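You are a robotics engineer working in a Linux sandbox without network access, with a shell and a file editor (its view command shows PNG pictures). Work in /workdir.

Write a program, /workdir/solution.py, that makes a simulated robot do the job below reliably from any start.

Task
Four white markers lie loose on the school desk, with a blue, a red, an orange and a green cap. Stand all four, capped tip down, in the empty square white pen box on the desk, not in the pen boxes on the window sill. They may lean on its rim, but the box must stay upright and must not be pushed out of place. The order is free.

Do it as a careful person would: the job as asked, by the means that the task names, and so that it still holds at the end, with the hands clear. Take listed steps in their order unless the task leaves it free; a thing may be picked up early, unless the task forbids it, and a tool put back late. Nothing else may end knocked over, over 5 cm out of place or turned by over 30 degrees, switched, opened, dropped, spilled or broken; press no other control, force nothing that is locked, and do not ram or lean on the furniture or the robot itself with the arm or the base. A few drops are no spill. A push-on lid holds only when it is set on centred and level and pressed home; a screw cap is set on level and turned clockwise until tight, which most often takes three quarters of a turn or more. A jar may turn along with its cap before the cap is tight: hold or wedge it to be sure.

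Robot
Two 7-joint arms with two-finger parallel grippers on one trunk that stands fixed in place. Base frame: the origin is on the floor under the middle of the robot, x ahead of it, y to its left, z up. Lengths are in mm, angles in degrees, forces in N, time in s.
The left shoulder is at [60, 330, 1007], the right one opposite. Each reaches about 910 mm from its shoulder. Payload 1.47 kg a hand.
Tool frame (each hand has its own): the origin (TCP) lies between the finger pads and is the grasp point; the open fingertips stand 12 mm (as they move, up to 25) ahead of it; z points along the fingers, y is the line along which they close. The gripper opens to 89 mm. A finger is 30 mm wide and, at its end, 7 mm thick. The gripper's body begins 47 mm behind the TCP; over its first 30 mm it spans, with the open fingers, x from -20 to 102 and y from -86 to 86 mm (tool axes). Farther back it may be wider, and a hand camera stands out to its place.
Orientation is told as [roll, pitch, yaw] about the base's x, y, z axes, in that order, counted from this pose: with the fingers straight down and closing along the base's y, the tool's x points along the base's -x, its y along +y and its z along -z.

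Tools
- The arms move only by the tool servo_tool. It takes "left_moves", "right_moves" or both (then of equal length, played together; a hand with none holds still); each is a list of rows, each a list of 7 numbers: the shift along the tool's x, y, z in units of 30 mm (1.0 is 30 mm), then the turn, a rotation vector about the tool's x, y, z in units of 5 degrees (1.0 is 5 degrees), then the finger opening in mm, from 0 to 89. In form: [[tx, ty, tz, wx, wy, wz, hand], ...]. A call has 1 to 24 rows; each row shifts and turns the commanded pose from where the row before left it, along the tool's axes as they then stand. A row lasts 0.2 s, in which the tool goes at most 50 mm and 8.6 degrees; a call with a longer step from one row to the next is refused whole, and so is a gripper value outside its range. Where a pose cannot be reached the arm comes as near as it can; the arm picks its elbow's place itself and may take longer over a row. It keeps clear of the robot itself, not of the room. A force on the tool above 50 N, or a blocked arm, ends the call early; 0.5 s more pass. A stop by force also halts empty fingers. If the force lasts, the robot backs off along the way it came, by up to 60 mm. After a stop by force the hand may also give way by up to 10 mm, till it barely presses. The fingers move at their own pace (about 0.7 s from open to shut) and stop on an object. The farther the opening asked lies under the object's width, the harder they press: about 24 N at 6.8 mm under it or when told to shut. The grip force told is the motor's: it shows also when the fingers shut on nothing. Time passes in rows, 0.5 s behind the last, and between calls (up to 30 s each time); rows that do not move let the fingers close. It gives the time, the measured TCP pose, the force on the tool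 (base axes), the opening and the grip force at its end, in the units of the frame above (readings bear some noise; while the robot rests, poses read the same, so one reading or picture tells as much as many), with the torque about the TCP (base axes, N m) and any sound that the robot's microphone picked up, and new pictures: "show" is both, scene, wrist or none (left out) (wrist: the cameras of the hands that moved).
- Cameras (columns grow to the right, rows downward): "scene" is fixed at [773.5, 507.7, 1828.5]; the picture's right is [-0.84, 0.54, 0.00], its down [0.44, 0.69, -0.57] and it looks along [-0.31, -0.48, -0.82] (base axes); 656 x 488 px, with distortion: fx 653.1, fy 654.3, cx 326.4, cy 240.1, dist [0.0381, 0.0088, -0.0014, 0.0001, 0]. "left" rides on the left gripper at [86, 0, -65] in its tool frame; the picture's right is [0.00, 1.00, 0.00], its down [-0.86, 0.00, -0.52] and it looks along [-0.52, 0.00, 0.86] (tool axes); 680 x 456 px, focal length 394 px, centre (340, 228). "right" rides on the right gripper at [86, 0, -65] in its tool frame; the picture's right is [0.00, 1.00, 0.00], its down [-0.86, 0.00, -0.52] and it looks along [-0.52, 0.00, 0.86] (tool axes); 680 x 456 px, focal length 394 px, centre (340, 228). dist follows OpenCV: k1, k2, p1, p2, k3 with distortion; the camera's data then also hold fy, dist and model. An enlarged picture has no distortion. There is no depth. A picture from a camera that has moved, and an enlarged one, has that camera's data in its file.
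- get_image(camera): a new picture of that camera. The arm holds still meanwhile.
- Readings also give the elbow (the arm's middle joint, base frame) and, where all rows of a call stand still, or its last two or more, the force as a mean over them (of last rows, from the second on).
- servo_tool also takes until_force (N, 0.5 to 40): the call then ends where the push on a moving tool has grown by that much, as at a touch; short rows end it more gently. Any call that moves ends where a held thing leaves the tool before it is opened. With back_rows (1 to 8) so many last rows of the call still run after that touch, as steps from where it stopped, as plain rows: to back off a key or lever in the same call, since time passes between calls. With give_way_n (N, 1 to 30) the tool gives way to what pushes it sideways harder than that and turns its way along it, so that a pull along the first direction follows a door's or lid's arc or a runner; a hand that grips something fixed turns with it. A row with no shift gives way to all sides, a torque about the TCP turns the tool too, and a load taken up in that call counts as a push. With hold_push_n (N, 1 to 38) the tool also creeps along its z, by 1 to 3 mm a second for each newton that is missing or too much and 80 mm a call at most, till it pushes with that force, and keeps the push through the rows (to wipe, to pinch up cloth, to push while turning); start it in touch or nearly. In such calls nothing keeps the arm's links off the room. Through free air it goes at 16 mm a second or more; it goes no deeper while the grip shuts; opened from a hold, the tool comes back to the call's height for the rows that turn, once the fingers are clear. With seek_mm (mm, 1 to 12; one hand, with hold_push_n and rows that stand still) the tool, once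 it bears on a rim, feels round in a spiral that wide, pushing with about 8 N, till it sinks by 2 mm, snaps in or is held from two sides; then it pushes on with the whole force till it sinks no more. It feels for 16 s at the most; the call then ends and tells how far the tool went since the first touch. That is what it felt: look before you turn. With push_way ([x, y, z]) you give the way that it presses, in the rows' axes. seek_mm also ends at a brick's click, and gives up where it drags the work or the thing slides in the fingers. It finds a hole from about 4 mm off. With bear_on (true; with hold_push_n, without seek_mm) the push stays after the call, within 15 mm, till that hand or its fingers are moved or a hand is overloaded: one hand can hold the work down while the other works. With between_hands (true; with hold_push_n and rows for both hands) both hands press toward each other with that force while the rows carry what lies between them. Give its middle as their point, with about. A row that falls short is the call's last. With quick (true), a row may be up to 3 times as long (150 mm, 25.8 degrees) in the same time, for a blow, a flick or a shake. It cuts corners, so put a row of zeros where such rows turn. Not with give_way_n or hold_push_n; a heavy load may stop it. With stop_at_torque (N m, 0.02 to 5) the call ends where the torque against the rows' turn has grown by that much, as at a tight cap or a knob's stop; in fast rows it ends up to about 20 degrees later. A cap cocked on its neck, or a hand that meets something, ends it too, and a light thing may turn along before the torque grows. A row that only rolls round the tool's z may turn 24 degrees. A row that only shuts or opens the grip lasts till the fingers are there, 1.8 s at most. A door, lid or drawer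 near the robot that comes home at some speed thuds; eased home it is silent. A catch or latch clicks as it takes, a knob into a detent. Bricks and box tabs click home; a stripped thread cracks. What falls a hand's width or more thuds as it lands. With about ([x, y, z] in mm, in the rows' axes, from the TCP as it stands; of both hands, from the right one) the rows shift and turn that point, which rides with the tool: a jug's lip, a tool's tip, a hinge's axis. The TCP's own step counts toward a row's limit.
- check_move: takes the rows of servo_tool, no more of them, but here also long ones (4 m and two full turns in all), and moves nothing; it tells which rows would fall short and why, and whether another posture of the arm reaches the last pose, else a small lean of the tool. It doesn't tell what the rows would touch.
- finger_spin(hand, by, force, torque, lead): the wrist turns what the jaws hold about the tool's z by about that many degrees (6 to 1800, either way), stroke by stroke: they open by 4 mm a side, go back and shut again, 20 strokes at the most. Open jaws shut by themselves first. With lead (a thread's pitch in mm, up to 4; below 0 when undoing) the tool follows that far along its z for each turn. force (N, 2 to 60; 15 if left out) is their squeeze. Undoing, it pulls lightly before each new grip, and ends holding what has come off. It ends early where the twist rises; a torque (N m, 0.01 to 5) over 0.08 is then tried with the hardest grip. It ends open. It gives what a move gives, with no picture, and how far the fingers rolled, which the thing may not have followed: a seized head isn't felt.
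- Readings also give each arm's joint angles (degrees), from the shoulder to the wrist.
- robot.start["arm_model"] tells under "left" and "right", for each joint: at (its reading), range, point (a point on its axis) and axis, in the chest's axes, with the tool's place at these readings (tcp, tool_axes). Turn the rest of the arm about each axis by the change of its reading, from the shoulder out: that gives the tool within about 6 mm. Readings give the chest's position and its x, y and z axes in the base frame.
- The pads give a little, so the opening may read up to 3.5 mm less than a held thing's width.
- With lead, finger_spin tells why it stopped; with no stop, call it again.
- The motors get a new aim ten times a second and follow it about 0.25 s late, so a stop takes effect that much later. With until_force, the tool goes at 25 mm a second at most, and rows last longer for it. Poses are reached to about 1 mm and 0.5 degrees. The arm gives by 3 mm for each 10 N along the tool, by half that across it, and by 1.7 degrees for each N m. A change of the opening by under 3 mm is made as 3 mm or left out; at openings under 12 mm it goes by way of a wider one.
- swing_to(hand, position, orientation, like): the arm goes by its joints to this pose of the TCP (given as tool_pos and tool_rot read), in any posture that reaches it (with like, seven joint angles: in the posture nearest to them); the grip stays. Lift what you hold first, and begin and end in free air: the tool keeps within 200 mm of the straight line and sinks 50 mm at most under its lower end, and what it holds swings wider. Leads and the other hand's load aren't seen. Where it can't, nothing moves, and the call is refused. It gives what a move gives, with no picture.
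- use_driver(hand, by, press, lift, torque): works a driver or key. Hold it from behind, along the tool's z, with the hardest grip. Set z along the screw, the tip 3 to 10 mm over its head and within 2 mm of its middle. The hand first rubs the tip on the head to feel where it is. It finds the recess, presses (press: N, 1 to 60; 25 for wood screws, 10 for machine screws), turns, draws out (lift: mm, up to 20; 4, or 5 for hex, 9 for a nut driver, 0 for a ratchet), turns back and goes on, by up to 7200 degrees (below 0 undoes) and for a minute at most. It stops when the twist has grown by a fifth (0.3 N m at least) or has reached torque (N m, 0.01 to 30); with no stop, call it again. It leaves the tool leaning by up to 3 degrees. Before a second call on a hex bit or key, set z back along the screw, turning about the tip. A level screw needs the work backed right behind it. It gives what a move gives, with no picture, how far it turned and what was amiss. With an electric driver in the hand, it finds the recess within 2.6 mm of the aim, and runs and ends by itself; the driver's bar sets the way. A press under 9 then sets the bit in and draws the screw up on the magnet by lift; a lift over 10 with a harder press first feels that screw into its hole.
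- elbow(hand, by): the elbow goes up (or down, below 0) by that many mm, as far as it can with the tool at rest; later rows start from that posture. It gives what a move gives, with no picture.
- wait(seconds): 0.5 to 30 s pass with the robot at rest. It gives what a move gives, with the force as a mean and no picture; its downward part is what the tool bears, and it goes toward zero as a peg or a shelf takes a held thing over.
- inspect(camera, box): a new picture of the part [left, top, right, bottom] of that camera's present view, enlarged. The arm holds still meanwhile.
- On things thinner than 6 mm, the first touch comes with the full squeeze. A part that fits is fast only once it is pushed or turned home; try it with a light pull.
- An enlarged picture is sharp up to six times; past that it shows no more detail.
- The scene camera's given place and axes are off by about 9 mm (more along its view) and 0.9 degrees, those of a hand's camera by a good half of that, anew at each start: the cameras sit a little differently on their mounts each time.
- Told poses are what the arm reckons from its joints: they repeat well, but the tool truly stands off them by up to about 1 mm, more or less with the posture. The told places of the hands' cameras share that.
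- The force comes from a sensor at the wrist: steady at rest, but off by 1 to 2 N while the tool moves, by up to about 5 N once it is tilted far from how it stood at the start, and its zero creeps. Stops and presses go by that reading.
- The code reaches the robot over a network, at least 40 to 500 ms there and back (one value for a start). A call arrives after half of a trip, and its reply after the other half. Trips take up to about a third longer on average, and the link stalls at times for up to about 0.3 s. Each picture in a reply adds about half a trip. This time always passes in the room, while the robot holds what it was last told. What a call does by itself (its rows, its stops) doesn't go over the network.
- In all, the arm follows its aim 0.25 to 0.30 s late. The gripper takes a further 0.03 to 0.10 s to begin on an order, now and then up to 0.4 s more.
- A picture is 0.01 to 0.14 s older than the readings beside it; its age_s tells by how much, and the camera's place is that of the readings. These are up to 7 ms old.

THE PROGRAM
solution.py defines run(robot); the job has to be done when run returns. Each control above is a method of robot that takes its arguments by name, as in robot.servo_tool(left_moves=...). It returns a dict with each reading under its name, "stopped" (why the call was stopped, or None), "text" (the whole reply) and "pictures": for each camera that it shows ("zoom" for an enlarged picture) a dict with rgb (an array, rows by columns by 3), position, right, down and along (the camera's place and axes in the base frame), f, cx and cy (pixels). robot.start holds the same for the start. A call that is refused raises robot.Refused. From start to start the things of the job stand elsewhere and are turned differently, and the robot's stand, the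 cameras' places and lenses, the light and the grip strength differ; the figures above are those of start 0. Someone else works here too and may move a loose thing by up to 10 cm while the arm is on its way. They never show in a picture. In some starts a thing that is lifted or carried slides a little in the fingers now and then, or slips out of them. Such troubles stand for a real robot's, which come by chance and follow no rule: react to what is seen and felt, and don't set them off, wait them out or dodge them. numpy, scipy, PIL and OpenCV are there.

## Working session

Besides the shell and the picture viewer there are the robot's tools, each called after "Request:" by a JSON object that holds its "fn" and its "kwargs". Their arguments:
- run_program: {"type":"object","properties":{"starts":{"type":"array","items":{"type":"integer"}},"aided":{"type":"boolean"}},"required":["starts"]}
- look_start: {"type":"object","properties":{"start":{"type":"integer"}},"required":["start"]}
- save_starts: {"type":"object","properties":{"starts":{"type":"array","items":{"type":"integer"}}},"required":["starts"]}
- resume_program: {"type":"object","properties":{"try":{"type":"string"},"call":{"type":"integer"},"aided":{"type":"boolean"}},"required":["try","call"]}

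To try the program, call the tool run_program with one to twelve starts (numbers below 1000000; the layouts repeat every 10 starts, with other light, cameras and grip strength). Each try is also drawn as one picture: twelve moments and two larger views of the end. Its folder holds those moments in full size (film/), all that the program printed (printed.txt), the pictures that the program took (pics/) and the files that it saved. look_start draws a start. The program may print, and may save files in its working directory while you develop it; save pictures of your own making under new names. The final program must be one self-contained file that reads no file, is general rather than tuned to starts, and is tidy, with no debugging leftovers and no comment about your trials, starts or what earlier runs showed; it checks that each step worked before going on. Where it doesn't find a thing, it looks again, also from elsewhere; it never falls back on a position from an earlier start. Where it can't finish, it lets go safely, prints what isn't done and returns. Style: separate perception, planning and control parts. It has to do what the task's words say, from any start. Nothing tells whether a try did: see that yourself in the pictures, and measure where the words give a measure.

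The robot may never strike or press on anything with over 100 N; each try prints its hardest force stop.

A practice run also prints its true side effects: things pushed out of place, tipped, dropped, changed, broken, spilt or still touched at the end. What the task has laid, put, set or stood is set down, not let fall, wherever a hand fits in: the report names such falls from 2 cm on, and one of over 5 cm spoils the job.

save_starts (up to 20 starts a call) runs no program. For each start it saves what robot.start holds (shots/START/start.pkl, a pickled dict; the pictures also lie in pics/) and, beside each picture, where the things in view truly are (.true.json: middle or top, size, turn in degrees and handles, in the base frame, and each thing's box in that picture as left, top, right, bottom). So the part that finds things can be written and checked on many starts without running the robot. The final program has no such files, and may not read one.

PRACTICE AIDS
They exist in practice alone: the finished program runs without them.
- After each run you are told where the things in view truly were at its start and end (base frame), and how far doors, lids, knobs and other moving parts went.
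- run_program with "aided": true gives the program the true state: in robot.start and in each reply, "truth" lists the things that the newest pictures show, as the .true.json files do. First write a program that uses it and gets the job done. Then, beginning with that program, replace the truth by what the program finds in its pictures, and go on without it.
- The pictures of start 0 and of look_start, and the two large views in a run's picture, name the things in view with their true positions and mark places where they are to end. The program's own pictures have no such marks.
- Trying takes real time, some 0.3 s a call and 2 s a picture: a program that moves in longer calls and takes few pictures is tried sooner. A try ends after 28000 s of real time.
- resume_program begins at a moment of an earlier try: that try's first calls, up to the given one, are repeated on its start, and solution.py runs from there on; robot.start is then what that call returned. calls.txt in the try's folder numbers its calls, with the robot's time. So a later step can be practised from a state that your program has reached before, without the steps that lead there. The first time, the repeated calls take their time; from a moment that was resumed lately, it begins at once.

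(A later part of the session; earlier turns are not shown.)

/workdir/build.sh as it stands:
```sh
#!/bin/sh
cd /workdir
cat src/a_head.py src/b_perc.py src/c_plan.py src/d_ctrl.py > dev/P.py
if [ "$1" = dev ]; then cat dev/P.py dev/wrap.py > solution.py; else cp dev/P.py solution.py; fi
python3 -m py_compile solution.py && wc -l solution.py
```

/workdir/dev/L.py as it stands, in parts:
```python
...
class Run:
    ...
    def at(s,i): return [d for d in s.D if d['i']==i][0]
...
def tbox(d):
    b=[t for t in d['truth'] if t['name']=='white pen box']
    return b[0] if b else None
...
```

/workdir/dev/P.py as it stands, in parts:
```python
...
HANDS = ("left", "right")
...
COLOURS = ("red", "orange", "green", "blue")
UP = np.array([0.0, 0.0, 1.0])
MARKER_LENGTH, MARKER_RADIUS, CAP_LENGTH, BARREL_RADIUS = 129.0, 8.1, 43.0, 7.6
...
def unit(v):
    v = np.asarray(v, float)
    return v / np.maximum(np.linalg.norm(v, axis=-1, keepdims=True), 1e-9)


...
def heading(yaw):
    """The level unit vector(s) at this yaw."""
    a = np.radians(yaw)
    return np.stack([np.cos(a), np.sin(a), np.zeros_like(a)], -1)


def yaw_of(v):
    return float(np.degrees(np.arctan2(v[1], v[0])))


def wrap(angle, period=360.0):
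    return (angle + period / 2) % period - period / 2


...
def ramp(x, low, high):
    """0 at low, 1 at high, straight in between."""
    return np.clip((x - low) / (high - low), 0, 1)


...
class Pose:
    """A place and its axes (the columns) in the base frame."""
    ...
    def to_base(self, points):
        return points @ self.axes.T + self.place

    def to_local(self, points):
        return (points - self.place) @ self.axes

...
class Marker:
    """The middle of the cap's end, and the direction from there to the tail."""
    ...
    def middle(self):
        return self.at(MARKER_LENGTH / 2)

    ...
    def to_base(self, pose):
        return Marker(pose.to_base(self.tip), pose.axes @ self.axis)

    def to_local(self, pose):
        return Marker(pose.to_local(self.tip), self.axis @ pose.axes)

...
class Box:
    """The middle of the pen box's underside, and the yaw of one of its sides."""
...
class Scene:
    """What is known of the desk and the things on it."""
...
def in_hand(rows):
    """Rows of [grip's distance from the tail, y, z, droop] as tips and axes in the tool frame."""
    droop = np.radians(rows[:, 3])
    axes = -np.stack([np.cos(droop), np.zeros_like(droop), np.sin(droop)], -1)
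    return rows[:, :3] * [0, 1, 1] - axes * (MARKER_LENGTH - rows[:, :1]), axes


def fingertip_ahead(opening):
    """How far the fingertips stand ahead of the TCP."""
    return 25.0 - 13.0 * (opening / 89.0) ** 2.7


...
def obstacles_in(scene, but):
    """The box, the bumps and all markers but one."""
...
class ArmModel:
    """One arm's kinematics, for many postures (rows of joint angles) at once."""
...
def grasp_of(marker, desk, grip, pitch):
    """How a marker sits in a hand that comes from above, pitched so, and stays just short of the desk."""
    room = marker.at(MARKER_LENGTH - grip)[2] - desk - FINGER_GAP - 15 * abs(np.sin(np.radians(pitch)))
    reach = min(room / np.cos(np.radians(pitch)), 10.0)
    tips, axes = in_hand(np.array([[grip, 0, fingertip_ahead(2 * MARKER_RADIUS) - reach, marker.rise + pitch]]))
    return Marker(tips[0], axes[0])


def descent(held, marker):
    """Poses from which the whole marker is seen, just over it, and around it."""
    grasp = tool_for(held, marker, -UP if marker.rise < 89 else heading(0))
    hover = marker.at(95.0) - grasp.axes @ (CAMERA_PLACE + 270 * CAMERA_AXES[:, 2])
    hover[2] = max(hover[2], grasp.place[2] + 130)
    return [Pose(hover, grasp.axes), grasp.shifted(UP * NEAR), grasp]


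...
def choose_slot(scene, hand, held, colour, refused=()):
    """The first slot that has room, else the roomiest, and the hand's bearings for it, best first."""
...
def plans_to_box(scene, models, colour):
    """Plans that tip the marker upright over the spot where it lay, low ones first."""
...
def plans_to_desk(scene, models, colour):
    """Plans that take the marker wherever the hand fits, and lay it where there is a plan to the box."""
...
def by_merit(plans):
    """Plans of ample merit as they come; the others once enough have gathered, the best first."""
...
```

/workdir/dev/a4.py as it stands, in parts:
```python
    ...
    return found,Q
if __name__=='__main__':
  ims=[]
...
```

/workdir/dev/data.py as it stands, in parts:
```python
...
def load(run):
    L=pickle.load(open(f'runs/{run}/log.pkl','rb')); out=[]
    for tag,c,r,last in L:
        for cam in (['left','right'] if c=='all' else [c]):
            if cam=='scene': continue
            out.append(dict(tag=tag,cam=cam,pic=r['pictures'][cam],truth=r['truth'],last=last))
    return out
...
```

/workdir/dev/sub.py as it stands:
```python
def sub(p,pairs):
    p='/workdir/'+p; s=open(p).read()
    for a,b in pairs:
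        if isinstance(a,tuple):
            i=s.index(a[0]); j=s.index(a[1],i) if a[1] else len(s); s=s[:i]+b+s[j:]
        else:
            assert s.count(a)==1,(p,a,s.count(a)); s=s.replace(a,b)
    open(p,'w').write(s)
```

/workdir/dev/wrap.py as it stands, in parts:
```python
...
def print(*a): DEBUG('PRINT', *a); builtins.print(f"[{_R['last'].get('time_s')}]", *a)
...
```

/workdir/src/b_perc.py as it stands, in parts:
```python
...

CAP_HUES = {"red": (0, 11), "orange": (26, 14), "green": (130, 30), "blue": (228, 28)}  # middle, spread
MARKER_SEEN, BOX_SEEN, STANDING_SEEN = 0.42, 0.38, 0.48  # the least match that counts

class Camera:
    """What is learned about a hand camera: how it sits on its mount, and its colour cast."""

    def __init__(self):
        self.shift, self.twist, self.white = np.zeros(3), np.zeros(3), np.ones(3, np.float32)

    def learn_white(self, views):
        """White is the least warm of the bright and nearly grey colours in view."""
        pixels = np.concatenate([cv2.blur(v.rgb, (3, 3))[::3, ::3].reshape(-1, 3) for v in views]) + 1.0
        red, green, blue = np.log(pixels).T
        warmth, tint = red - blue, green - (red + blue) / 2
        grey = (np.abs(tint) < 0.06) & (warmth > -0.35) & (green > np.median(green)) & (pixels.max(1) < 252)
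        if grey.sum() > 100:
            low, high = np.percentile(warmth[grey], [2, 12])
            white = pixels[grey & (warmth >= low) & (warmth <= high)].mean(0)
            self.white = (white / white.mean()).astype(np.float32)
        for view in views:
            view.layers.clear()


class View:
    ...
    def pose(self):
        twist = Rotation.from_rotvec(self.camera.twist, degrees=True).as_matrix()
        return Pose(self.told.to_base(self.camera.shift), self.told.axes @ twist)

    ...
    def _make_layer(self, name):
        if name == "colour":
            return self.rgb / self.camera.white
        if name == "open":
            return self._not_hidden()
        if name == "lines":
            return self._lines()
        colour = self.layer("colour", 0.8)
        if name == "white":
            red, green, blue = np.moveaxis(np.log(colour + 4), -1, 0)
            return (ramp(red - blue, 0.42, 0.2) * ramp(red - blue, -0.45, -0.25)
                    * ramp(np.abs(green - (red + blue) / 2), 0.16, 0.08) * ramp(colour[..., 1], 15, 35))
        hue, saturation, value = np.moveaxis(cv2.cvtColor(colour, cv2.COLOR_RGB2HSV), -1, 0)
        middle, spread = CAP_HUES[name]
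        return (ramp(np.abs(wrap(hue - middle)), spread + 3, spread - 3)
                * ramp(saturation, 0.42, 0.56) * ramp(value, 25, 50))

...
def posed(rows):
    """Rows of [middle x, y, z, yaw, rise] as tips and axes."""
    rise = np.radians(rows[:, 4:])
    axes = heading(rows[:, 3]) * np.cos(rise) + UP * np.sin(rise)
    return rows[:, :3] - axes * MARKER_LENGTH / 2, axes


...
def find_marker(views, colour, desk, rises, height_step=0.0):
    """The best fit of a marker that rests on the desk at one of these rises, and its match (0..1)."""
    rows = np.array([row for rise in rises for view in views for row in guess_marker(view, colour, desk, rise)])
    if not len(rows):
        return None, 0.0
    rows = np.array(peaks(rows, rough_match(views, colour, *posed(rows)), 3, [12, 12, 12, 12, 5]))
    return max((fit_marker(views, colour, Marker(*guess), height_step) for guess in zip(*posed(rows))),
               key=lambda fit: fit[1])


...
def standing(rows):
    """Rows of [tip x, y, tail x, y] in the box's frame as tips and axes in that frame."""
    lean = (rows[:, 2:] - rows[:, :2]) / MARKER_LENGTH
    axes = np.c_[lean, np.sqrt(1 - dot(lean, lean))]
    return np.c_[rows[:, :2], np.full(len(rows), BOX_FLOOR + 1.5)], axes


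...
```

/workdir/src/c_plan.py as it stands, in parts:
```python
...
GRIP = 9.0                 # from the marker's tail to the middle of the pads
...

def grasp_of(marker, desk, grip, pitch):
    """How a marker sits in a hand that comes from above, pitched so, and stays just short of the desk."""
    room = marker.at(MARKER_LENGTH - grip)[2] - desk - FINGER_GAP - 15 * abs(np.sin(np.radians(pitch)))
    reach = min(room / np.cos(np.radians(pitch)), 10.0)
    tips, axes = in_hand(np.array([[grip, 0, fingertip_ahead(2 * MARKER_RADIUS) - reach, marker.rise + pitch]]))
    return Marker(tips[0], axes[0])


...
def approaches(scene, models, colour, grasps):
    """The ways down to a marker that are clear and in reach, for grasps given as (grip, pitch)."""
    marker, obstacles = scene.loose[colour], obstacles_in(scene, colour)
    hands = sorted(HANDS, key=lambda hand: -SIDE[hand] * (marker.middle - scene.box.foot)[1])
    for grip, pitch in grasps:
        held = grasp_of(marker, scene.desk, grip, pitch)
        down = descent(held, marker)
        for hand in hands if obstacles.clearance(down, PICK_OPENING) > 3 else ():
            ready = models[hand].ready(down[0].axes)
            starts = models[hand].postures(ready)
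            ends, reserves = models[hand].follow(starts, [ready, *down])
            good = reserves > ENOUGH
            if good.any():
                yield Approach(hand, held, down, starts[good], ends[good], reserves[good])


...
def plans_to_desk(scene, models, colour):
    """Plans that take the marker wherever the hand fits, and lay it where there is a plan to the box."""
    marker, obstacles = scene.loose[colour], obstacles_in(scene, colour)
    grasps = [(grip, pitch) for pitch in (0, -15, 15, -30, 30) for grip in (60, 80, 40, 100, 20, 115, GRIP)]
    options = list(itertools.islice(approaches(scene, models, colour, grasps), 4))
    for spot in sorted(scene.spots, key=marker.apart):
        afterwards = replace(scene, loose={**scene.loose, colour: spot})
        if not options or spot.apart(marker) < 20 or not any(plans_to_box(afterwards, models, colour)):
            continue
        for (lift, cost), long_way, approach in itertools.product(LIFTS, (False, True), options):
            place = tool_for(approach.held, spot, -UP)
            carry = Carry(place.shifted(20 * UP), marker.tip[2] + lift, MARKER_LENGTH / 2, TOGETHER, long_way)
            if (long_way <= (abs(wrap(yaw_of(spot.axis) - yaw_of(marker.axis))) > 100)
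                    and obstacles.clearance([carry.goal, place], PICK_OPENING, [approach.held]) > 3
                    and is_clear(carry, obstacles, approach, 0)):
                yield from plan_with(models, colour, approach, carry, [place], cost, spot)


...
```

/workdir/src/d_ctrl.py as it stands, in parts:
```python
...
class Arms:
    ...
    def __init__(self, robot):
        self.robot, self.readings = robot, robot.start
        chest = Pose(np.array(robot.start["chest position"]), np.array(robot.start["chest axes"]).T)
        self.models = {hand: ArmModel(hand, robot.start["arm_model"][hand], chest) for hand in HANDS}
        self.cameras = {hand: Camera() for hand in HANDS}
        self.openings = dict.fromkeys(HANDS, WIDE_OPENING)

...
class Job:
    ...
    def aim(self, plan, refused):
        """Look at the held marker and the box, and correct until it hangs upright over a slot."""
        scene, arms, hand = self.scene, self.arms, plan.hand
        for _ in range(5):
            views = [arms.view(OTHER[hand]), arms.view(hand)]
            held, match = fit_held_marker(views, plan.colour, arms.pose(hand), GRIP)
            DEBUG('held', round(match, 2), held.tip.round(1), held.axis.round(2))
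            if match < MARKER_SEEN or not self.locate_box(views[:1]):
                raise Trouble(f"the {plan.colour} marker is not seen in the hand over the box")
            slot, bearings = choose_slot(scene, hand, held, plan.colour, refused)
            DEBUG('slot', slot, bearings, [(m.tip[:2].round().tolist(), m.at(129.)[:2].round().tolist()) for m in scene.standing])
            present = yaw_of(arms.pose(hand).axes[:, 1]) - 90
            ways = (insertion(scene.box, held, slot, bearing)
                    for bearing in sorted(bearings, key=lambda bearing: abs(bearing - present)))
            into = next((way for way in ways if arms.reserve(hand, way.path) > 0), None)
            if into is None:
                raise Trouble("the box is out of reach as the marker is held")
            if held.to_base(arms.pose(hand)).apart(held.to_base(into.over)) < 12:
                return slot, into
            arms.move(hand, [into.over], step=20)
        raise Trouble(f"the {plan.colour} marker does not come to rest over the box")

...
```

```bash
cd /workdir/dev; python3 - <<'EOF'
from sub import sub
sub('src/b_perc.py',[
(('CAP_HUES =','\n\nclass Camera'),'''CAP_COLOURS = {"red": (0, 11, 0.47), "orange": (26, 14, 0.49),  # hue, its spread, least saturation
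               "green": (125, 38, 0.32), "blue": (228, 28, 0.32)}
MARKER_SEEN, HELD_SEEN, STANDING_SEEN, BOX_SEEN = 0.3, 0.4, 0.44, 0.36  # the least matches that count
'''),
('''        middle, spread = CAP_HUES[name]''','''        middle, spread, least = CAP_COLOURS[name]'''),
('ramp(saturation, 0.42, 0.56)','ramp(saturation, least - 0.07, least + 0.07)'),
('*posed(rows)), 3, [12, 12, 12, 12, 5])','*posed(rows)), 6, [12, 12, 12, 12, 5])'),
])
sub('src/d_ctrl.py',[('if match < MARKER_SEEN or not self.locate_box','if match < HELD_SEEN or not self.locate_box')])
EOF
../build.sh dev; python3 a6.py 008_start14  | cut -c1-140
cat > a8.py <<'EOF'
from L import *
import glob,json
P.DEBUG=print
YAW=dict(green=19.6,orange=-12.4,red=-11.1,blue=86.8)
def world(n):
    d=pickle.load(open(f'/workdir/shots/{n}/start.pkl','rb'))
    chest=Pose(np.array(d['chest position']),np.array(d['chest axes']).T)
    models={h:ArmModel(h,d['arm_model'][h],chest) for h in HANDS}
    tr=[]
    for f in glob.glob(f'/workdir/shots/{n}/pics/*.true.json'): tr+=json.load(open(f))['things']
    ms=sorted({tuple(t['centre']) for t in tr if t['name']=='marker'},key=lambda c:c[1]); b=[t for t in tr if t['name']=='white pen box'][0]
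    T=dict(zip(['green','orange','red','blue'],map(np.array,ms)))
    loose={c:Marker(T[c]-heading(YAW[c])*64.5,heading(YAW[c])) for c in T}
    return models,Scene(720.,Box(np.array([*b['centre'][:2],720.]),wrap(b['yaw'],90)),loose,list(loose.values()))
def put(S,c):
    sl=choose_slot(S,'left',grasp_of(S.loose[c],720,9,0),c)[0].copy(); sl[2:]+=unit(sl[2:]-sl[:2])*7; sl[:2]+=unit(sl[2:]-sl[:2])*3
    del S.loose[c]; S.standing.append(Marker(*[a[0] for a in standing(sl[None])]))
def desc(p,S):
    if p is None: return 'NONE'
    g=p.descent[-1]; m=S.loose[p.colour]
    return f"{'desk' if p.spot else 'box '} {p.hand} grip {129-(p.held.to_base(g).tip-g.to_base(np.array([0,0,17.])))@-m.axis:.0f} droop {np.degrees(np.arctan2(-p.held.axis[2],-p.held.axis[0])):.0f} lift {p.carry.height-m.tip[2]:.0f} merit {p.merit:.0f} long {p.carry.long_way}"
if __name__=='__main__':
  rng=np.random.default_rng(int(sys.argv[1]))
  for k in range(int(sys.argv[2])):
    n=rng.integers(10); models,S=world(n); cs=list(rng.permutation(COLOURS)); nin=rng.integers(4)
    for c in cs[1:1+nin]: put(S,c)
    c=cs[0]; kind=rng.choice(['moved','dropped','upright'],p=[.4,.45,.15]); m0=S.loose[c]; edge=S.spots[2].tip[0]+8
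    while True:
        d=heading(rng.uniform(0,360))*rng.uniform(30,100)
        if kind=='moved': m=Marker(m0.tip+d,m0.axis)
        elif kind=='dropped': m=Marker(m0.at(100.)+d*.6,heading(rng.uniform(0,360)))
        else: m=Marker(m0.at(100.)+d*.6-8*UP,UP)
        ob=obstacles_in(S,c); pts=m.at(np.linspace(0,129,14))
        if m.middle[0]>edge+5 and (np.linalg.norm(pts[:,None]-ob.balls[:,:3],axis=-1)-ob.balls[:,3]).min()>8.5 and np.abs(S.box.pose.to_local(m.middle)[:2]).max()>40: break
    S.loose[c]=m; t0=time.time()
    p=next(by_merit(plans_to_box(S,models,c)),None); t1=time.time()
    if p is None: p=next(by_merit(plans_to_desk(S,models,c)),None)
    print(k,n,c,kind,nin,'rel',(m.middle-S.box.foot)[:2].round(),round(yaw_of(m.axis)),'|',desc(p,S),round(t1-t0,1),round(time.time()-t1,1),flush=True)
EOF
(timeout 500 python3 a8.py 1 40 > o1.txt 2>&1 &  timeout 500 python3 a8.py 2 40 > o2.txt 2>&1; wait); cat o1.txt o2.txt
```

```text
1491 solution.py
008_start14 64 4
    red q0.70 mid[598. -23. 729.] yaw-11 rise0.0 err1.5 | q0.71 mid[598. -23. 729.] yaw-11 rise-1.5 err1.7 t 1.6
    orange q0.13 mid[464. 354. 729.] yaw110 rise0.0 err250.4 | q0.18 mid[346.  51. 764.] yaw-159 rise-41.1 err257.5 t 4.4
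    green q0.69 mid[ 561. -139.  729.] yaw20 rise0.0 err3.2 | q0.69 mid[ 560. -139.  730.] yaw20 rise0.6 err3.7 t 1.0
    blue q0.68 mid[587. 137. 729.] yaw87 rise0.0 err1.3 | q0.68 mid[587. 137. 729.] yaw87 rise-1.9 err1.5 t 1.2
008_start14 96 4
    red q0.70 mid[599. -23. 729.] yaw-11 rise0.0 err1.5 | q0.70 mid[599. -23. 729.] yaw-11 rise-1.5 err1.7 t 1.5
    orange q0.15 mid[463. 353. 729.] yaw114 rise0.0 err221.1 | q0.06 mid[350.  42. 730.] yaw-54 rise1.9 err256.5 t 4.5
    green q0.67 mid[ 560. -140.  729.] yaw20 rise0.0 err2.8 | q0.68 mid[ 560. -139.  730.] yaw20 rise1.6 err4.0 t 1.0
    blue q0.51 mid[591. 182. 785.] yaw0 rise90.0 err2.2 | q0.15 mid[713. 468. 740.] yaw24 rise-9.2 err315.5 t 1.3
008_start14 108 4
    red q0.69 mid[599. -23. 729.] yaw-11 rise0.0 err1.2 | q0.69 mid[599. -23. 729.] yaw-11 rise-0.1 err1.2 t 2.5
    orange q0.08 mid[446. 437. 729.] yaw-63 rise0.0 err298.6 | q0.10 mid[470. 381. 763.] yaw126 rise19.6 err234.6 t 3.3
    green q0.71 mid[ 560. -141.  729.] yaw20 rise0.0 err1.8 | q0.71 mid[ 560. -141.  729.] yaw20 rise-0.1 err2.0 t 0.9
    blue q0.40 mid[593. 182. 785.] yaw0 rise90.0 err2.8 | q0.09 mid[660. 514. 784.] yaw87 rise29.6 err340.2 t 1.2
008_start14 139 4
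    red q0.72 mid[599. -23. 729.] yaw-11 rise0.0 err1.6 | q0.73 mid[599. -23. 729.] yaw-11 rise-1.1 err1.6 t 1.5
    orange q0.04 mid[452. 338. 729.] yaw35 rise0.0 err215.9 | q0.18 mid[463. 337. 739.] yaw112 rise-5.5 err205.5 t 4.4
    green q0.72 mid[ 625. -136.  729.] yaw3 rise0.0 err2.1 | q0.72 mid[ 625. -135.  730.] yaw3 rise-1.4 err2.5 t 1.0
    blue q0.54 mid[592. 182. 785.] yaw0 rise90.0 err2.3 | q0.28 mid[593. 185. 784.] yaw67 rise81.8 err4.8 t 1.2
0 4 red upright 0 rel [-106.   -1.] 0 | box  right grip 11 droop 60 lift 17 merit 20 long False 0.2 0.0
1 1 orange dropped 0 rel [-217.  -99.] 175 | box  right grip 9 droop 0 lift 17 merit 21 long False 0.8 0.0
2 1 orange dropped 0 rel [-94. -63.] -11 | desk right grip 60 droop 0 lift 17 merit 23 long False 0.0 0.7
3 7 blue dropped 0 rel [-138.  174.] 165 | box  left grip 9 droop 0 lift 17 merit 16 long False 0.5 0.0
4 3 green dropped 3 rel [-198. -131.] -177 | box  right grip 9 droop 0 lift 17 merit 25 long False 0.9 0.0
5 8 orange moved 3 rel [-90. -58.] -12 | desk right grip 60 droop 0 lift 147 merit 22 long False 0.0 0.9
6 7 blue moved 2 rel [-39. 156.] 87 | box  left grip 9 droop 0 lift 17 merit 21 long False 0.6 0.0
7 8 orange dropped 3 rel [-130.  -28.] -128 | box  right grip 9 droop 0 lift 17 merit 27 long False 0.9 0.0
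8 2 orange moved 3 rel [-177.  -53.] -12 | box  right grip 9 droop 0 lift 17 merit 23 long False 0.5 0.0
9 2 green dropped 3 rel [-226. -225.] -118 | box  right grip 9 droop 0 lift 17 merit 16 long False 0.7 0.0
10 4 red dropped 1 rel [-183.   46.] 143 | box  left grip 9 droop 0 lift 17 merit 24 long False 1.1 0.0
11 8 red dropped 1 rel [-154.   56.] 155 | box  left grip 9 droop 0 lift 17 merit 18 long False 1.1 0.0
12 8 blue moved 0 rel [-46. 163.] 87 | box  left grip 9 droop 0 lift 17 merit 27 long False 0.6 0.0
13 8 orange dropped 3 rel [-122.   61.] 152 | box  left grip 9 droop 0 lift 17 merit 21 long False 1.2 0.0
14 7 red dropped 1 rel [-129.   30.] 131 | box  left grip 9 droop 0 lift 17 merit 25 long False 0.9 0.0
15 2 orange moved 0 rel [-227.    7.] -12 | NONE 0.0 0.1
16 1 orange dropped 0 rel [-193. -161.] -145 | desk right grip 115 droop 0 lift 37 merit 27 long False 0.0 3.4
17 9 orange dropped 2 rel [-39.  77.] 77 | desk left grip 60 droop 0 lift 37 merit 24 long False 0.0 1.2
18 2 red moved 1 rel [-208.  -42.] -11 | box  right grip 9 droop 0 lift 17 merit 23 long False 0.4 0.0
19 7 red dropped 3 rel [-81. 119.] 45 | box  left grip 9 droop 0 lift 17 merit 16 long False 0.6 0.0
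20 9 orange moved 3 rel [-92. -44.] -12 | desk right grip 60 droop 0 lift 17 merit 22 long False 0.0 0.9
21 3 red dropped 2 rel [-213.   30.] 142 | box  left grip 9 droop 0 lift 17 merit 20 long False 1.1 0.0
22 6 red dropped 3 rel [-193.   84.] 137 | box  left grip 9 droop 0 lift 17 merit 16 long False 0.6 0.0
23 3 blue dropped 0 rel [-106.   94.] -34 | box  left grip 13 droop 0 lift 17 merit 12 long False 2.4 0.0
24 0 red upright 1 rel [-90.  57.] 0 | box  left grip 11 droop 60 lift 17 merit 30 long False 0.3 0.0
25 2 red moved 2 rel [-214.   -8.] -11 | box  right grip 9 droop 0 lift 17 merit 21 long False 0.4 0.0
26 6 orange moved 3 rel [-140.   12.] -12 | box  left grip 9 droop 0 lift 17 merit 14 long False 0.6 0.0
27 4 orange dropped 3 rel [-143. -114.] -143 | box  right grip 9 droop 0 lift 17 merit 26 long False 1.0 0.0
28 2 blue moved 3 rel [-120.   91.] 87 | box  left grip 9 droop 0 lift 17 merit 16 long False 0.6 0.0
29 2 orange dropped 2 rel [-142.  -81.] -17 | box  right grip 9 droop 0 lift 17 merit 17 long False 0.5 0.0
30 8 orange dropped 2 rel [-139.   14.] -167 | box  right grip 9 droop 0 lift 17 merit 17 long False 1.2 0.0
31 1 red upright 3 rel [-140.  -51.] 0 | box  left grip 11 droop 60 lift 17 merit 25 long False 0.5 0.0
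32 6 orange moved 3 rel [-175.  -28.] -12 | box  left grip 9 droop 0 lift 17 merit 14 long False 0.6 0.0
33 0 orange moved 1 rel [-130.  -22.] -12 | NONE 0.0 0.1
34 8 blue moved 2 rel [-163.  197.] 87 | box  left grip 13 droop 0 lift 17 merit 9 long False 4.0 0.0
35 1 green moved 0 rel [-174. -136.] 20 | box  right grip 14 droop -8 lift 17 merit 19 long False 0.7 0.0
36 0 red moved 3 rel [-142.   43.] -11 | box  left grip 9 droop 0 lift 17 merit 25 long False 0.4 0.0
37 1 orange moved 1 rel [-122. -101.] -12 | box  right grip 9 droop 0 lift 17 merit 18 long False 0.4 0.0
38 4 red dropped 0 rel [-57. -22.] -77 | desk left grip 120 droop -30 lift 37 merit 3 long False 0.0 9.6
39 4 orange moved 2 rel [-123.  -26.] -12 | desk right grip 60 droop 0 lift 17 merit 28 long False 0.0 0.8
0 8 green moved 1 rel [-108.  -82.] 20 | box  right grip 9 droop 0 lift 17 merit 18 long False 0.4 0.0
1 8 red dropped 2 rel [-64.  82.] -12 | desk left grip 60 droop 0 lift 17 merit 30 long False 0.0 0.8
2 8 orange moved 0 rel [-115.  -39.] -12 | box  right grip 14 droop -8 lift 17 merit 19 long False 0.4 0.0
3 1 green dropped 1 rel [-116. -107.] 73 | desk right grip 100 droop 0 lift 17 merit 14 long False 3.6 1.3
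4 4 orange dropped 1 rel [ -48. -107.] -39 | box  right grip 9 droop 0 lift 17 merit 18 long False 0.5 0.0
5 8 green dropped 1 rel [ -91. -151.] -107 | box  right grip 9 droop 0 lift 17 merit 20 long False 0.4 0.0
6 5 blue moved 1 rel [-98.  31.] 87 | box  left grip 9 droop 0 lift 17 merit 22 long False 0.8 0.0
7 8 blue moved 0 rel [ -5. 175.] 87 | box  left grip 9 droop 0 lift 17 merit 23 long False 0.6 0.0
8 3 orange dropped 2 rel [-189. -140.] -90 | box  right grip 9 droop 0 lift 17 merit 19 long False 0.4 0.0
9 4 red dropped 2 rel [-159.   85.] 107 | box  left grip 9 droop 0 lift 17 merit 17 long False 0.5 0.0
10 4 blue moved 0 rel [-39. 125.] 87 | box  left grip 9 droop 0 lift 17 merit 20 long False 0.6 0.0
11 0 red dropped 2 rel [-144.   63.] 140 | box  left grip 9 droop 0 lift 17 merit 21 long False 1.0 0.0
12 9 orange moved 2 rel [-144.   95.] -12 | desk left grip 120 droop -30 lift 37 merit 27 long False 0.0 3.0
13 0 blue moved 0 rel [-51. 110.] 87 | box  left grip 9 droop 0 lift 17 merit 20 long False 0.4 0.0
14 0 red upright 3 rel [-81. -16.] 0 | box  right grip 11 droop 60 lift 17 merit 30 long False 0.4 0.0
15 9 red moved 2 rel [-125.  145.] -11 | box  left grip 9 droop 0 lift 17 merit 14 long False 0.5 0.0
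16 0 red dropped 2 rel [-154.  -42.] -162 | box  right grip 9 droop 0 lift 17 merit 23 long False 1.0 0.0
17 8 orange upright 2 rel [-101.  -18.] 0 | box  right grip 11 droop 60 lift 17 merit 30 long False 0.3 0.0
18 0 orange dropped 1 rel [-157.  -74.] 169 | box  left grip 9 droop 0 lift 17 merit 15 long False 1.8 0.0
19 8 red upright 1 rel [-121.  101.] 0 | box  left grip 11 droop 60 lift 17 merit 30 long False 0.3 0.0
20 6 red upright 0 rel [-144.   19.] 0 | box  left grip 11 droop 60 lift 17 merit 21 long False 0.3 0.0
21 7 green moved 3 rel [-153. -256.] 20 | box  right grip 9 droop 0 lift 17 merit 19 long False 1.1 0.0
22 8 blue dropped 0 rel [-57. 133.] -76 | desk left grip 60 droop 0 lift 37 merit 27 long True 0.0 3.7
23 0 blue moved 3 rel [-101.   48.] 87 | box  left grip 9 droop 0 lift 17 merit 14 long False 0.5 0.0
24 6 orange dropped 2 rel [-75. -67.] -39 | desk right grip 115 droop 0 lift 17 merit 12 long False 0.0 0.9
25 0 blue moved 2 rel [-133.  100.] 87 | box  left grip 9 droop 0 lift 17 merit 20 long False 0.4 0.0
26 3 blue moved 2 rel [-83.  76.] 87 | box  left grip 9 droop 0 lift 17 merit 15 long False 0.5 0.0
27 0 red moved 3 rel [-45. -51.] -11 | desk right grip 100 droop 0 lift 17 merit 30 long False 0.0 0.8
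28 2 blue dropped 2 rel [-61. 133.] -4 | box  left grip 14 droop -8 lift 17 merit 11 long False 1.2 0.0
29 4 green moved 1 rel [-117. -140.] 20 | box  right grip 9 droop 0 lift 17 merit 24 long False 0.8 0.0
30 3 blue moved 0 rel [-133.  152.] 87 | box  left grip 9 droop 0 lift 17 merit 26 long False 0.5 0.0
31 1 green upright 2 rel [-180. -146.] 0 | box  right grip 11 droop 60 lift 17 merit 26 long False 0.3 0.0
32 1 green moved 2 rel [-188. -153.] 20 | box  right grip 9 droop 0 lift 17 merit 17 long False 0.6 0.0
33 6 red dropped 2 rel [-44.  55.] 20 | desk left grip 102 droop -15 lift 37 merit 27 long False 0.0 1.0
34 8 blue dropped 1 rel [-115.  276.] 116 | box  left grip 13 droop 0 lift 17 merit 9 long False 5.8 0.0
35 2 red dropped 2 rel [-146.   94.] 93 | box  left grip 9 droop 0 lift 17 merit 16 long False 0.5 0.0
36 3 green upright 0 rel [-149. -125.] 0 | box  left grip 11 droop 60 lift 17 merit 24 long False 0.4 0.0
37 7 orange dropped 0 rel [-100.  -70.] -113 | desk right grip 60 droop 0 lift 17 merit 30 long False 0.0 0.8
38 4 red dropped 1 rel [-30.  63.] 47 | desk left grip 18 droop 15 lift 17 merit 6 long False 0.0 6.1
39 3 orange moved 3 rel [-198.  -31.] -12 | box  right grip 9 droop 0 lift 17 merit 21 long False 0.4 0.0
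```

```bash
cd /workdir/dev; python3 - <<'EOF'
from sub import sub
sub('src/c_plan.py',[
('def grasp_of(marker, desk, grip, pitch):','def grasp_of(marker, desk, grip, pitch, aside=0.0):'),
('''    tips, axes = in_hand(np.array([[grip, 0, fingertip_ahead(2 * MARKER_RADIUS) - reach, marker.rise + pitch]]))''',
'''    depth = fingertip_ahead(2 * MARKER_RADIUS) - reach
    tips, axes = in_hand(np.array([[grip, aside, depth, marker.rise + pitch]]))'''),
('''for grasps given as (grip, pitch)."""''','''for grasps as grasp_of takes them."""'''),
('''    for grip, pitch in grasps:
        held = grasp_of(marker, scene.desk, grip, pitch)''','''    for grasp in grasps:
        held = grasp_of(marker, scene.desk, *grasp)'''),
('''    grasps = [(grip, pitch) for pitch in (0, -15, 15, -30, 30) for grip in (60, 80, 40, 100, 20, 115, GRIP)]''',
'''    grasps = [(grip, pitch, aside) for aside in (0, 8, -8) for pitch in (0, -15, 15, -30, 30)
              for grip in (60, 80, 40, 100, 20, 115, GRIP)]'''),
])
EOF
../build.sh dev
```

```text
1493 solution.py
```

Request:
{"fn": "run_program", "kwargs": {"starts": [8,14,20,21,22,23,24,25,26,27,28,29], "aided": true}}

```text
start 8: the program ran to its end; ended at 450 s after 203 calls; force stops 0; side effects: none; picture: runs/009_start8/film.png
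truly, at the start (base frame, mm): marker middle [537.0, 185.0, 728.0], turned -4.0 degrees; white pen box middle [630.0, 21.0, 770.0], turned -96.0 degrees; marker middle [507.0, 102.0, 728.0], turned -6.0 degrees; marker middle [507.0, 34.0, 728.0], turned -6.0 degrees; marker middle [509.0, -92.0, 728.0], turned 9.0 degrees
truly, at the end (base frame, mm): marker middle [628.0, 0.0, 788.0], turned 12.0 degrees; white pen box middle [631.0, 21.0, 770.0], turned -96.0 degrees; marker middle [631.0, 42.0, 788.0], turned -5.0 degrees; marker middle [652.0, 41.0, 789.0], turned -6.0 degrees; marker middle [648.0, -4.0, 789.0], turned 4.0 degrees; pink paper middle [630.0, -280.0, 732.0], its own corners [[488.0, -183.0, 732.0], [492.0, -383.0, 732.0], [772.0, -378.0, 732.0], [768.0, -178.0, 732.0]], 100% lying open; pink folder middle [625.0, -280.0, 726.0], turned -88.0 degrees
truly, parts that move: lamp shade turns from -50 (shut) to 50 (open) degrees: 0 at the start, 0 to 0 on the way, 0 at the end
[147.2] Looking again: the red marker is no longer under the hand.
[449.7] All four markers stand cap down in the pen box.

start 14: the simulator could not run this start; take another

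start 20: the program ran to its end; ended at 477 s after 211 calls; force stops 0; side effects: none; picture: runs/009_start20/film.png
truly, at the start (base frame, mm): marker middle [537.0, 85.0, 728.0], turned -4.0 degrees; white pen box middle [628.0, -8.0, 770.0], turned 91.0 degrees; marker middle [507.0, 2.0, 728.0], turned -6.0 degrees; marker middle [507.0, -66.0, 728.0], turned -6.0 degrees; marker middle [509.0, -192.0, 728.0], turned 9.0 degrees; plywood offcut middle [708.0, 209.0, 729.0], turned -115.0 degrees; paper tape roll middle [584.0, 439.0, 731.0], turned -86.0 degrees; plywood offcut middle [731.0, 231.0, 735.0], turned -39.0 degrees; plywood offcut middle [720.0, 222.0, 723.0], turned -70.0 degrees; pink paper middle [630.0, -380.0, 732.0], its own corners [[488.0, -283.0, 732.0], [492.0, -483.0, 732.0], [772.0, -478.0, 732.0], [768.0, -278.0, 732.0]], 100% lying open
truly, at the end (base frame, mm): marker middle [649.0, -31.0, 789.0], turned 0.0 degrees; white pen box middle [630.0, -9.0, 770.0], turned 91.0 degrees; marker middle [648.0, 14.0, 788.0], turned -3.0 degrees; marker middle [630.0, -30.0, 788.0], turned 3.0 degrees; marker middle [628.0, 13.0, 788.0], turned -11.0 degrees; pink paper middle [630.0, -380.0, 732.0], its own corners [[488.0, -283.0, 732.0], [492.0, -483.0, 732.0], [772.0, -478.0, 732.0], [768.0, -278.0, 732.0]], 100% lying open; pink folder middle [625.0, -380.0, 726.0], turned -88.0 degrees; paper tape roll middle [584.0, 439.0, 731.0], turned -86.0 degrees; twine reel middle [692.0, -215.0, 736.0], turned -86.0 degrees
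truly, parts that move: lamp shade turns from -50 (shut) to 50 (open) degrees: 0 at the start, 0 to 0 on the way, 0 at the end
[82.0] Looking again: the fingers did not close on the red marker's tail.
[307.0] Looking again: the orange marker is no longer under the hand.
[476.8] All four markers stand cap down in the pen box.

start 21: the program ran to its end; ended at 323 s after 151 calls; force stops 0; side effects: none; picture: runs/009_start21/film.png
truly, at the start (base frame, mm): marker middle [587.0, 85.0, 728.0], turned -4.0 degrees; white pen box middle [745.0, 2.0, 770.0], turned 84.0 degrees; marker middle [557.0, 2.0, 728.0], turned -6.0 degrees; marker middle [557.0, -66.0, 728.0], turned -6.0 degrees; marker middle [559.0, -192.0, 728.0], turned 9.0 degrees; pink paper middle [680.0, -380.0, 732.0], its own corners [[538.0, -283.0, 732.0], [542.0, -483.0, 732.0], [822.0, -478.0, 732.0], [818.0, -278.0, 732.0]], 100% lying open; pink folder middle [675.0, -380.0, 726.0], turned -88.0 degrees; twine reel middle [742.0, -215.0, 736.0], turned -86.0 degrees
truly, at the end (base frame, mm): marker middle [766.0, 23.0, 789.0], turned -7.0 degrees; white pen box middle [746.0, 2.0, 770.0], turned 85.0 degrees; marker middle [762.0, -21.0, 788.0], turned -1.0 degrees; marker middle [742.0, -19.0, 788.0], turned 4.0 degrees; marker middle [747.0, 24.0, 788.0], turned -9.0 degrees
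truly, parts that move: lamp shade turns from -50 (shut) to 50 (open) degrees: 0 at the start, 0 to 0 on the way, 0 at the end
[322.7] All four markers stand cap down in the pen box.

start 22: the program ran to its end; ended at 349 s after 153 calls; force stops 0; side effects: none; picture: runs/009_start22/film.png
truly, at the start (base frame, mm): marker middle [587.0, 86.0, 728.0], turned -4.0 degrees; white pen box middle [773.0, -22.0, 770.0], turned -2.0 degrees; marker middle [557.0, 2.0, 728.0], turned -6.0 degrees; marker middle [557.0, -66.0, 728.0], turned -6.0 degrees; marker middle [559.0, -192.0, 728.0], turned 9.0 degrees
truly, at the end (base frame, mm): marker middle [796.0, 1.0, 789.0], turned -3.0 degrees; white pen box middle [776.0, -22.0, 770.0], turned -2.0 degrees; marker middle [794.0, -44.0, 788.0], turned -1.0 degrees; marker middle [773.0, -43.0, 788.0], turned 4.0 degrees; marker middle [775.0, 0.0, 788.0], turned -11.0 degrees
truly, parts that move: lamp shade turns from -50 (shut) to 50 (open) degrees: 0 at the start, 0 to 0 on the way, 0 at the end; clear bead case lid turns from 0 (shut) to 105 (open) degrees: -0 at the start, -0 to -0 on the way, -0 at the end
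[348.8] All four markers stand cap down in the pen box.

start 23: the program ran to its end; ended at 1177 s after 563 calls; force stops 0; side effects: none; picture: runs/009_start23/film.png
truly, at the start (base frame, mm): marker middle [587.0, 135.0, 728.0], turned -4.0 degrees; white pen box middle [723.0, 50.0, 770.0], turned -43.0 degrees; marker middle [557.0, 52.0, 728.0], turned -6.0 degrees; marker middle [557.0, -16.0, 728.0], turned -6.0 degrees; marker middle [559.0, -142.0, 728.0], turned 9.0 degrees
truly, at the end (base frame, mm): marker middle [760.0, 42.0, 788.0], turned 7.0 degrees; white pen box middle [735.0, 39.0, 770.0], turned -38.0 degrees; marker middle [744.0, 38.0, 788.0], turned -4.0 degrees; marker middle [735.0, 5.0, 789.0], turned 8.0 degrees; marker middle [557.0, -24.0, 728.0], turned -6.0 degrees; pink paper middle [680.0, -330.0, 732.0], its own corners [[538.0, -233.0, 732.0], [542.0, -433.0, 732.0], [822.0, -428.0, 732.0], [818.0, -228.0, 732.0]], 100% lying open; pink folder middle [675.0, -330.0, 726.0], turned -88.0 degrees
truly, parts that move: lamp shade turns from -50 (shut) to 50 (open) degrees: 0 at the start, 0 to 0 on the way, 0 at the end
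[137.8] Looking again: the pen box does not stand where it was seen.
[268.4] Looking again: the pen box does not stand where it was seen.
[383.1] Looking again: the pen box does not stand where it was seen.
[499.5] Looking again: the box is out of reach as the marker is held.
[564.1] Looking again: the green marker is no longer under the hand.
[686.6] Looking again: the box is out of reach as the marker is held.
[776.3] Looking again: the box is out of reach as the marker is held.
[867.2] Looking again: the box is out of reach as the marker is held.
[950.9] Looking again: the box is out of reach as the marker is held.
[1041.1] Looking again: the box is out of reach as the marker is held.
[1132.2] Looking again: the box is out of reach as the marker is held.
[1176.8] Not done: these markers are not seen standing in the pen box: green.

start 24: the program ran to its end; ended at 1291 s after 606 calls; force stops 0; side effects: none; picture: runs/009_start24/film.png
truly, at the start (base frame, mm): marker middle [587.0, 135.0, 728.0], turned -4.0 degrees; white pen box middle [714.0, 15.0, 770.0], turned -133.0 degrees; marker middle [557.0, 52.0, 728.0], turned -6.0 degrees; marker middle [557.0, -16.0, 728.0], turned -6.0 degrees; marker middle [559.0, -142.0, 728.0], turned 9.0 degrees
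truly, at the end (base frame, mm): marker middle [727.0, 91.0, 789.0], turned -15.0 degrees; white pen box middle [721.0, 58.0, 770.0], turned -149.0 degrees; marker middle [713.0, 33.0, 788.0], turned -18.0 degrees; marker middle [750.0, 51.0, 789.0], turned -14.0 degrees; marker middle [586.0, 137.0, 728.0], turned 176.0 degrees; pink paper middle [680.0, -330.0, 732.0], its own corners [[538.0, -233.0, 732.0], [542.0, -433.0, 732.0], [822.0, -428.0, 732.0], [818.0, -228.0, 732.0]], 100% lying open; pink folder middle [675.0, -330.0, 726.0], turned -88.0 degrees
truly, parts that move: lamp shade turns from -50 (shut) to 50 (open) degrees: 0 at the start, 0 to 0 on the way, 0 at the end; clear bead case lid turns from 0 (shut) to 105 (open) degrees: -0 at the start, -0 to -0 on the way, -0 at the end
[222.6] Looking again: the blue marker is no longer under the hand.
[333.2] Looking again: the pen box does not stand where it was seen.
[363.8] Looking again: the left hand cannot reach a view of the box.
[434.9] Looking again: the box is out of reach as the marker is held.
[528.6] Looking again: the box is out of reach as the marker is held.
[618.4] Looking again: the box is out of reach as the marker is held.
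[706.1] Looking again: the box is out of reach as the marker is held.
[804.8] Looking again: the box is out of reach as the marker is held.
[901.5] Looking again: the box is out of reach as the marker is held.
[995.5] Looking again: the box is out of reach as the marker is held.
[1088.1] Looking again: the box is out of reach as the marker is held.
[1243.2] Looking again: the box is out of reach as the marker is held.
[1291.0] Not done: these markers are not seen standing in the pen box: green.

start 25: the program ran to its end; ended at 1065 s after 492 calls; force stops 0; side effects: marker on the floor; picture: runs/009_start25/film.png
truly, at the start (base frame, mm): marker middle [637.0, 85.0, 728.0], turned -4.0 degrees; white pen box middle [741.0, -4.0, 770.0], turned 130.0 degrees; marker middle [607.0, 2.0, 728.0], turned -6.0 degrees; marker middle [607.0, -66.0, 728.0], turned -6.0 degrees; marker middle [609.0, -192.0, 728.0], turned 9.0 degrees
truly, at the end (base frame, mm): marker middle [772.0, -5.0, 789.0], turned -17.0 degrees; white pen box middle [743.0, -4.0, 770.0], turned 131.0 degrees; marker middle [742.0, 26.0, 789.0], turned 2.0 degrees; marker middle [736.0, -32.0, 788.0], turned -19.0 degrees
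truly, parts that move: lamp shade turns from -50 (shut) to 50 (open) degrees: 0 at the start, 0 to 0 on the way, 0 at the end; stapler arm turns from 0 (shut) to 16 (open) degrees: -0 at the start, -0 to -0 on the way, -0 at the end
[74.5] Looking again: the marker is no longer between the fingers.
[215.5] Looking again: the marker is no longer between the fingers.
[377.7] Looking again: the left hand did not get where it should: out of reach.
[569.3] Looking again: the pen box does not stand where it was seen.
[675.3] Looking again: the pen box does not stand where it was seen.
[781.2] Looking again: the pen box does not stand where it was seen.
[877.9] Looking again: the pen box does not stand where it was seen.
[978.9] Looking again: the green marker is not seen standing in the box.
[1065.1] Not done: these markers are not seen standing in the pen box: green.

start 26: the program ran to its end; ended at 432 s after 191 calls; force stops 0; side effects: none; picture: runs/009_start26/film.png
truly, at the start (base frame, mm): marker middle [637.0, 186.0, 728.0], turned -4.0 degrees; white pen box middle [759.0, 90.0, 770.0], turned 29.0 degrees; marker middle [607.0, 102.0, 728.0], turned -6.0 degrees; marker middle [607.0, 34.0, 728.0], turned -6.0 degrees; marker middle [609.0, -92.0, 728.0], turned 9.0 degrees
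truly, at the end (base frame, mm): marker middle [765.0, 120.0, 789.0], turned 9.0 degrees; white pen box middle [760.0, 90.0, 770.0], turned 29.0 degrees; marker middle [789.0, 82.0, 789.0], turned -3.0 degrees; marker middle [748.0, 62.0, 789.0], turned 5.0 degrees; marker middle [772.0, 82.0, 789.0], turned -20.0 degrees
truly, parts that move: lamp shade turns from -50 (shut) to 50 (open) degrees: 0 at the start, 0 to 0 on the way, 0 at the end; clear bead case lid turns from 0 (shut) to 105 (open) degrees: -0 at the start, -0 to -0 on the way, -0 at the end
[227.2] Looking again: the orange marker is no longer under the hand.
[431.7] All four markers stand cap down in the pen box.

start 27: the program ran to its end; ended at 367 s after 159 calls; force stops 0; side effects: none; picture: runs/009_start27/film.png
truly, at the start (base frame, mm): marker middle [587.0, 135.0, 728.0], turned -4.0 degrees; white pen box middle [704.0, 23.0, 770.0], turned -179.0 degrees; marker middle [557.0, 52.0, 728.0], turned -6.0 degrees; marker middle [557.0, -16.0, 728.0], turned -6.0 degrees; marker middle [559.0, -142.0, 728.0], turned 9.0 degrees; pink paper middle [680.0, -330.0, 732.0], its own corners [[538.0, -233.0, 732.0], [542.0, -433.0, 732.0], [822.0, -428.0, 732.0], [818.0, -228.0, 732.0]], 100% lying open; pink folder middle [675.0, -330.0, 726.0], turned -88.0 degrees
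truly, at the end (base frame, mm): marker middle [705.0, 1.0, 788.0], turned -3.0 degrees; white pen box middle [705.0, 23.0, 770.0], turned -179.0 degrees; marker middle [724.0, 46.0, 789.0], turned -4.0 degrees; marker middle [724.0, 1.0, 788.0], turned 1.0 degrees; marker middle [704.0, 43.0, 788.0], turned -3.0 degrees; pink paper middle [680.0, -330.0, 732.0], its own corners [[538.0, -233.0, 732.0], [542.0, -433.0, 732.0], [822.0, -428.0, 732.0], [818.0, -228.0, 732.0]], 100% lying open; pink folder middle [675.0, -330.0, 726.0], turned -88.0 degrees
truly, parts that move: lamp shade turns from -50 (shut) to 50 (open) degrees: 0 at the start, 0 to 0 on the way, 0 at the end
[366.7] All four markers stand cap down in the pen box.

start 28: the program ran to its end; ended at 363 s after 176 calls; force stops 0; side effects: none; picture: runs/009_start28/film.png
truly, at the start (base frame, mm): marker middle [537.0, 185.0, 728.0], turned -4.0 degrees; white pen box middle [630.0, 21.0, 770.0], turned -96.0 degrees; marker middle [507.0, 102.0, 728.0], turned -6.0 degrees; marker middle [507.0, 34.0, 728.0], turned -6.0 degrees; marker middle [509.0, -92.0, 728.0], turned 9.0 degrees
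truly, at the end (base frame, mm): marker middle [632.0, 43.0, 788.0], turned 11.0 degrees; white pen box middle [631.0, 21.0, 770.0], turned -96.0 degrees; marker middle [649.0, -3.0, 789.0], turned -2.0 degrees; marker middle [653.0, 42.0, 789.0], turned -6.0 degrees; marker middle [627.0, -1.0, 788.0], turned 3.0 degrees; pink paper middle [630.0, -280.0, 732.0], its own corners [[488.0, -183.0, 732.0], [492.0, -383.0, 732.0], [772.0, -378.0, 732.0], [768.0, -178.0, 732.0]], 100% lying open; pink folder middle [625.0, -280.0, 726.0], turned -88.0 degrees
truly, parts that move: lamp shade turns from -50 (shut) to 50 (open) degrees: 0 at the start, 0 to 0 on the way, 0 at the end
[190.7] Looking again: the green marker is no longer under the hand.
[362.6] All four markers stand cap down in the pen box.

start 29: the simulator could not run this start; take another
```

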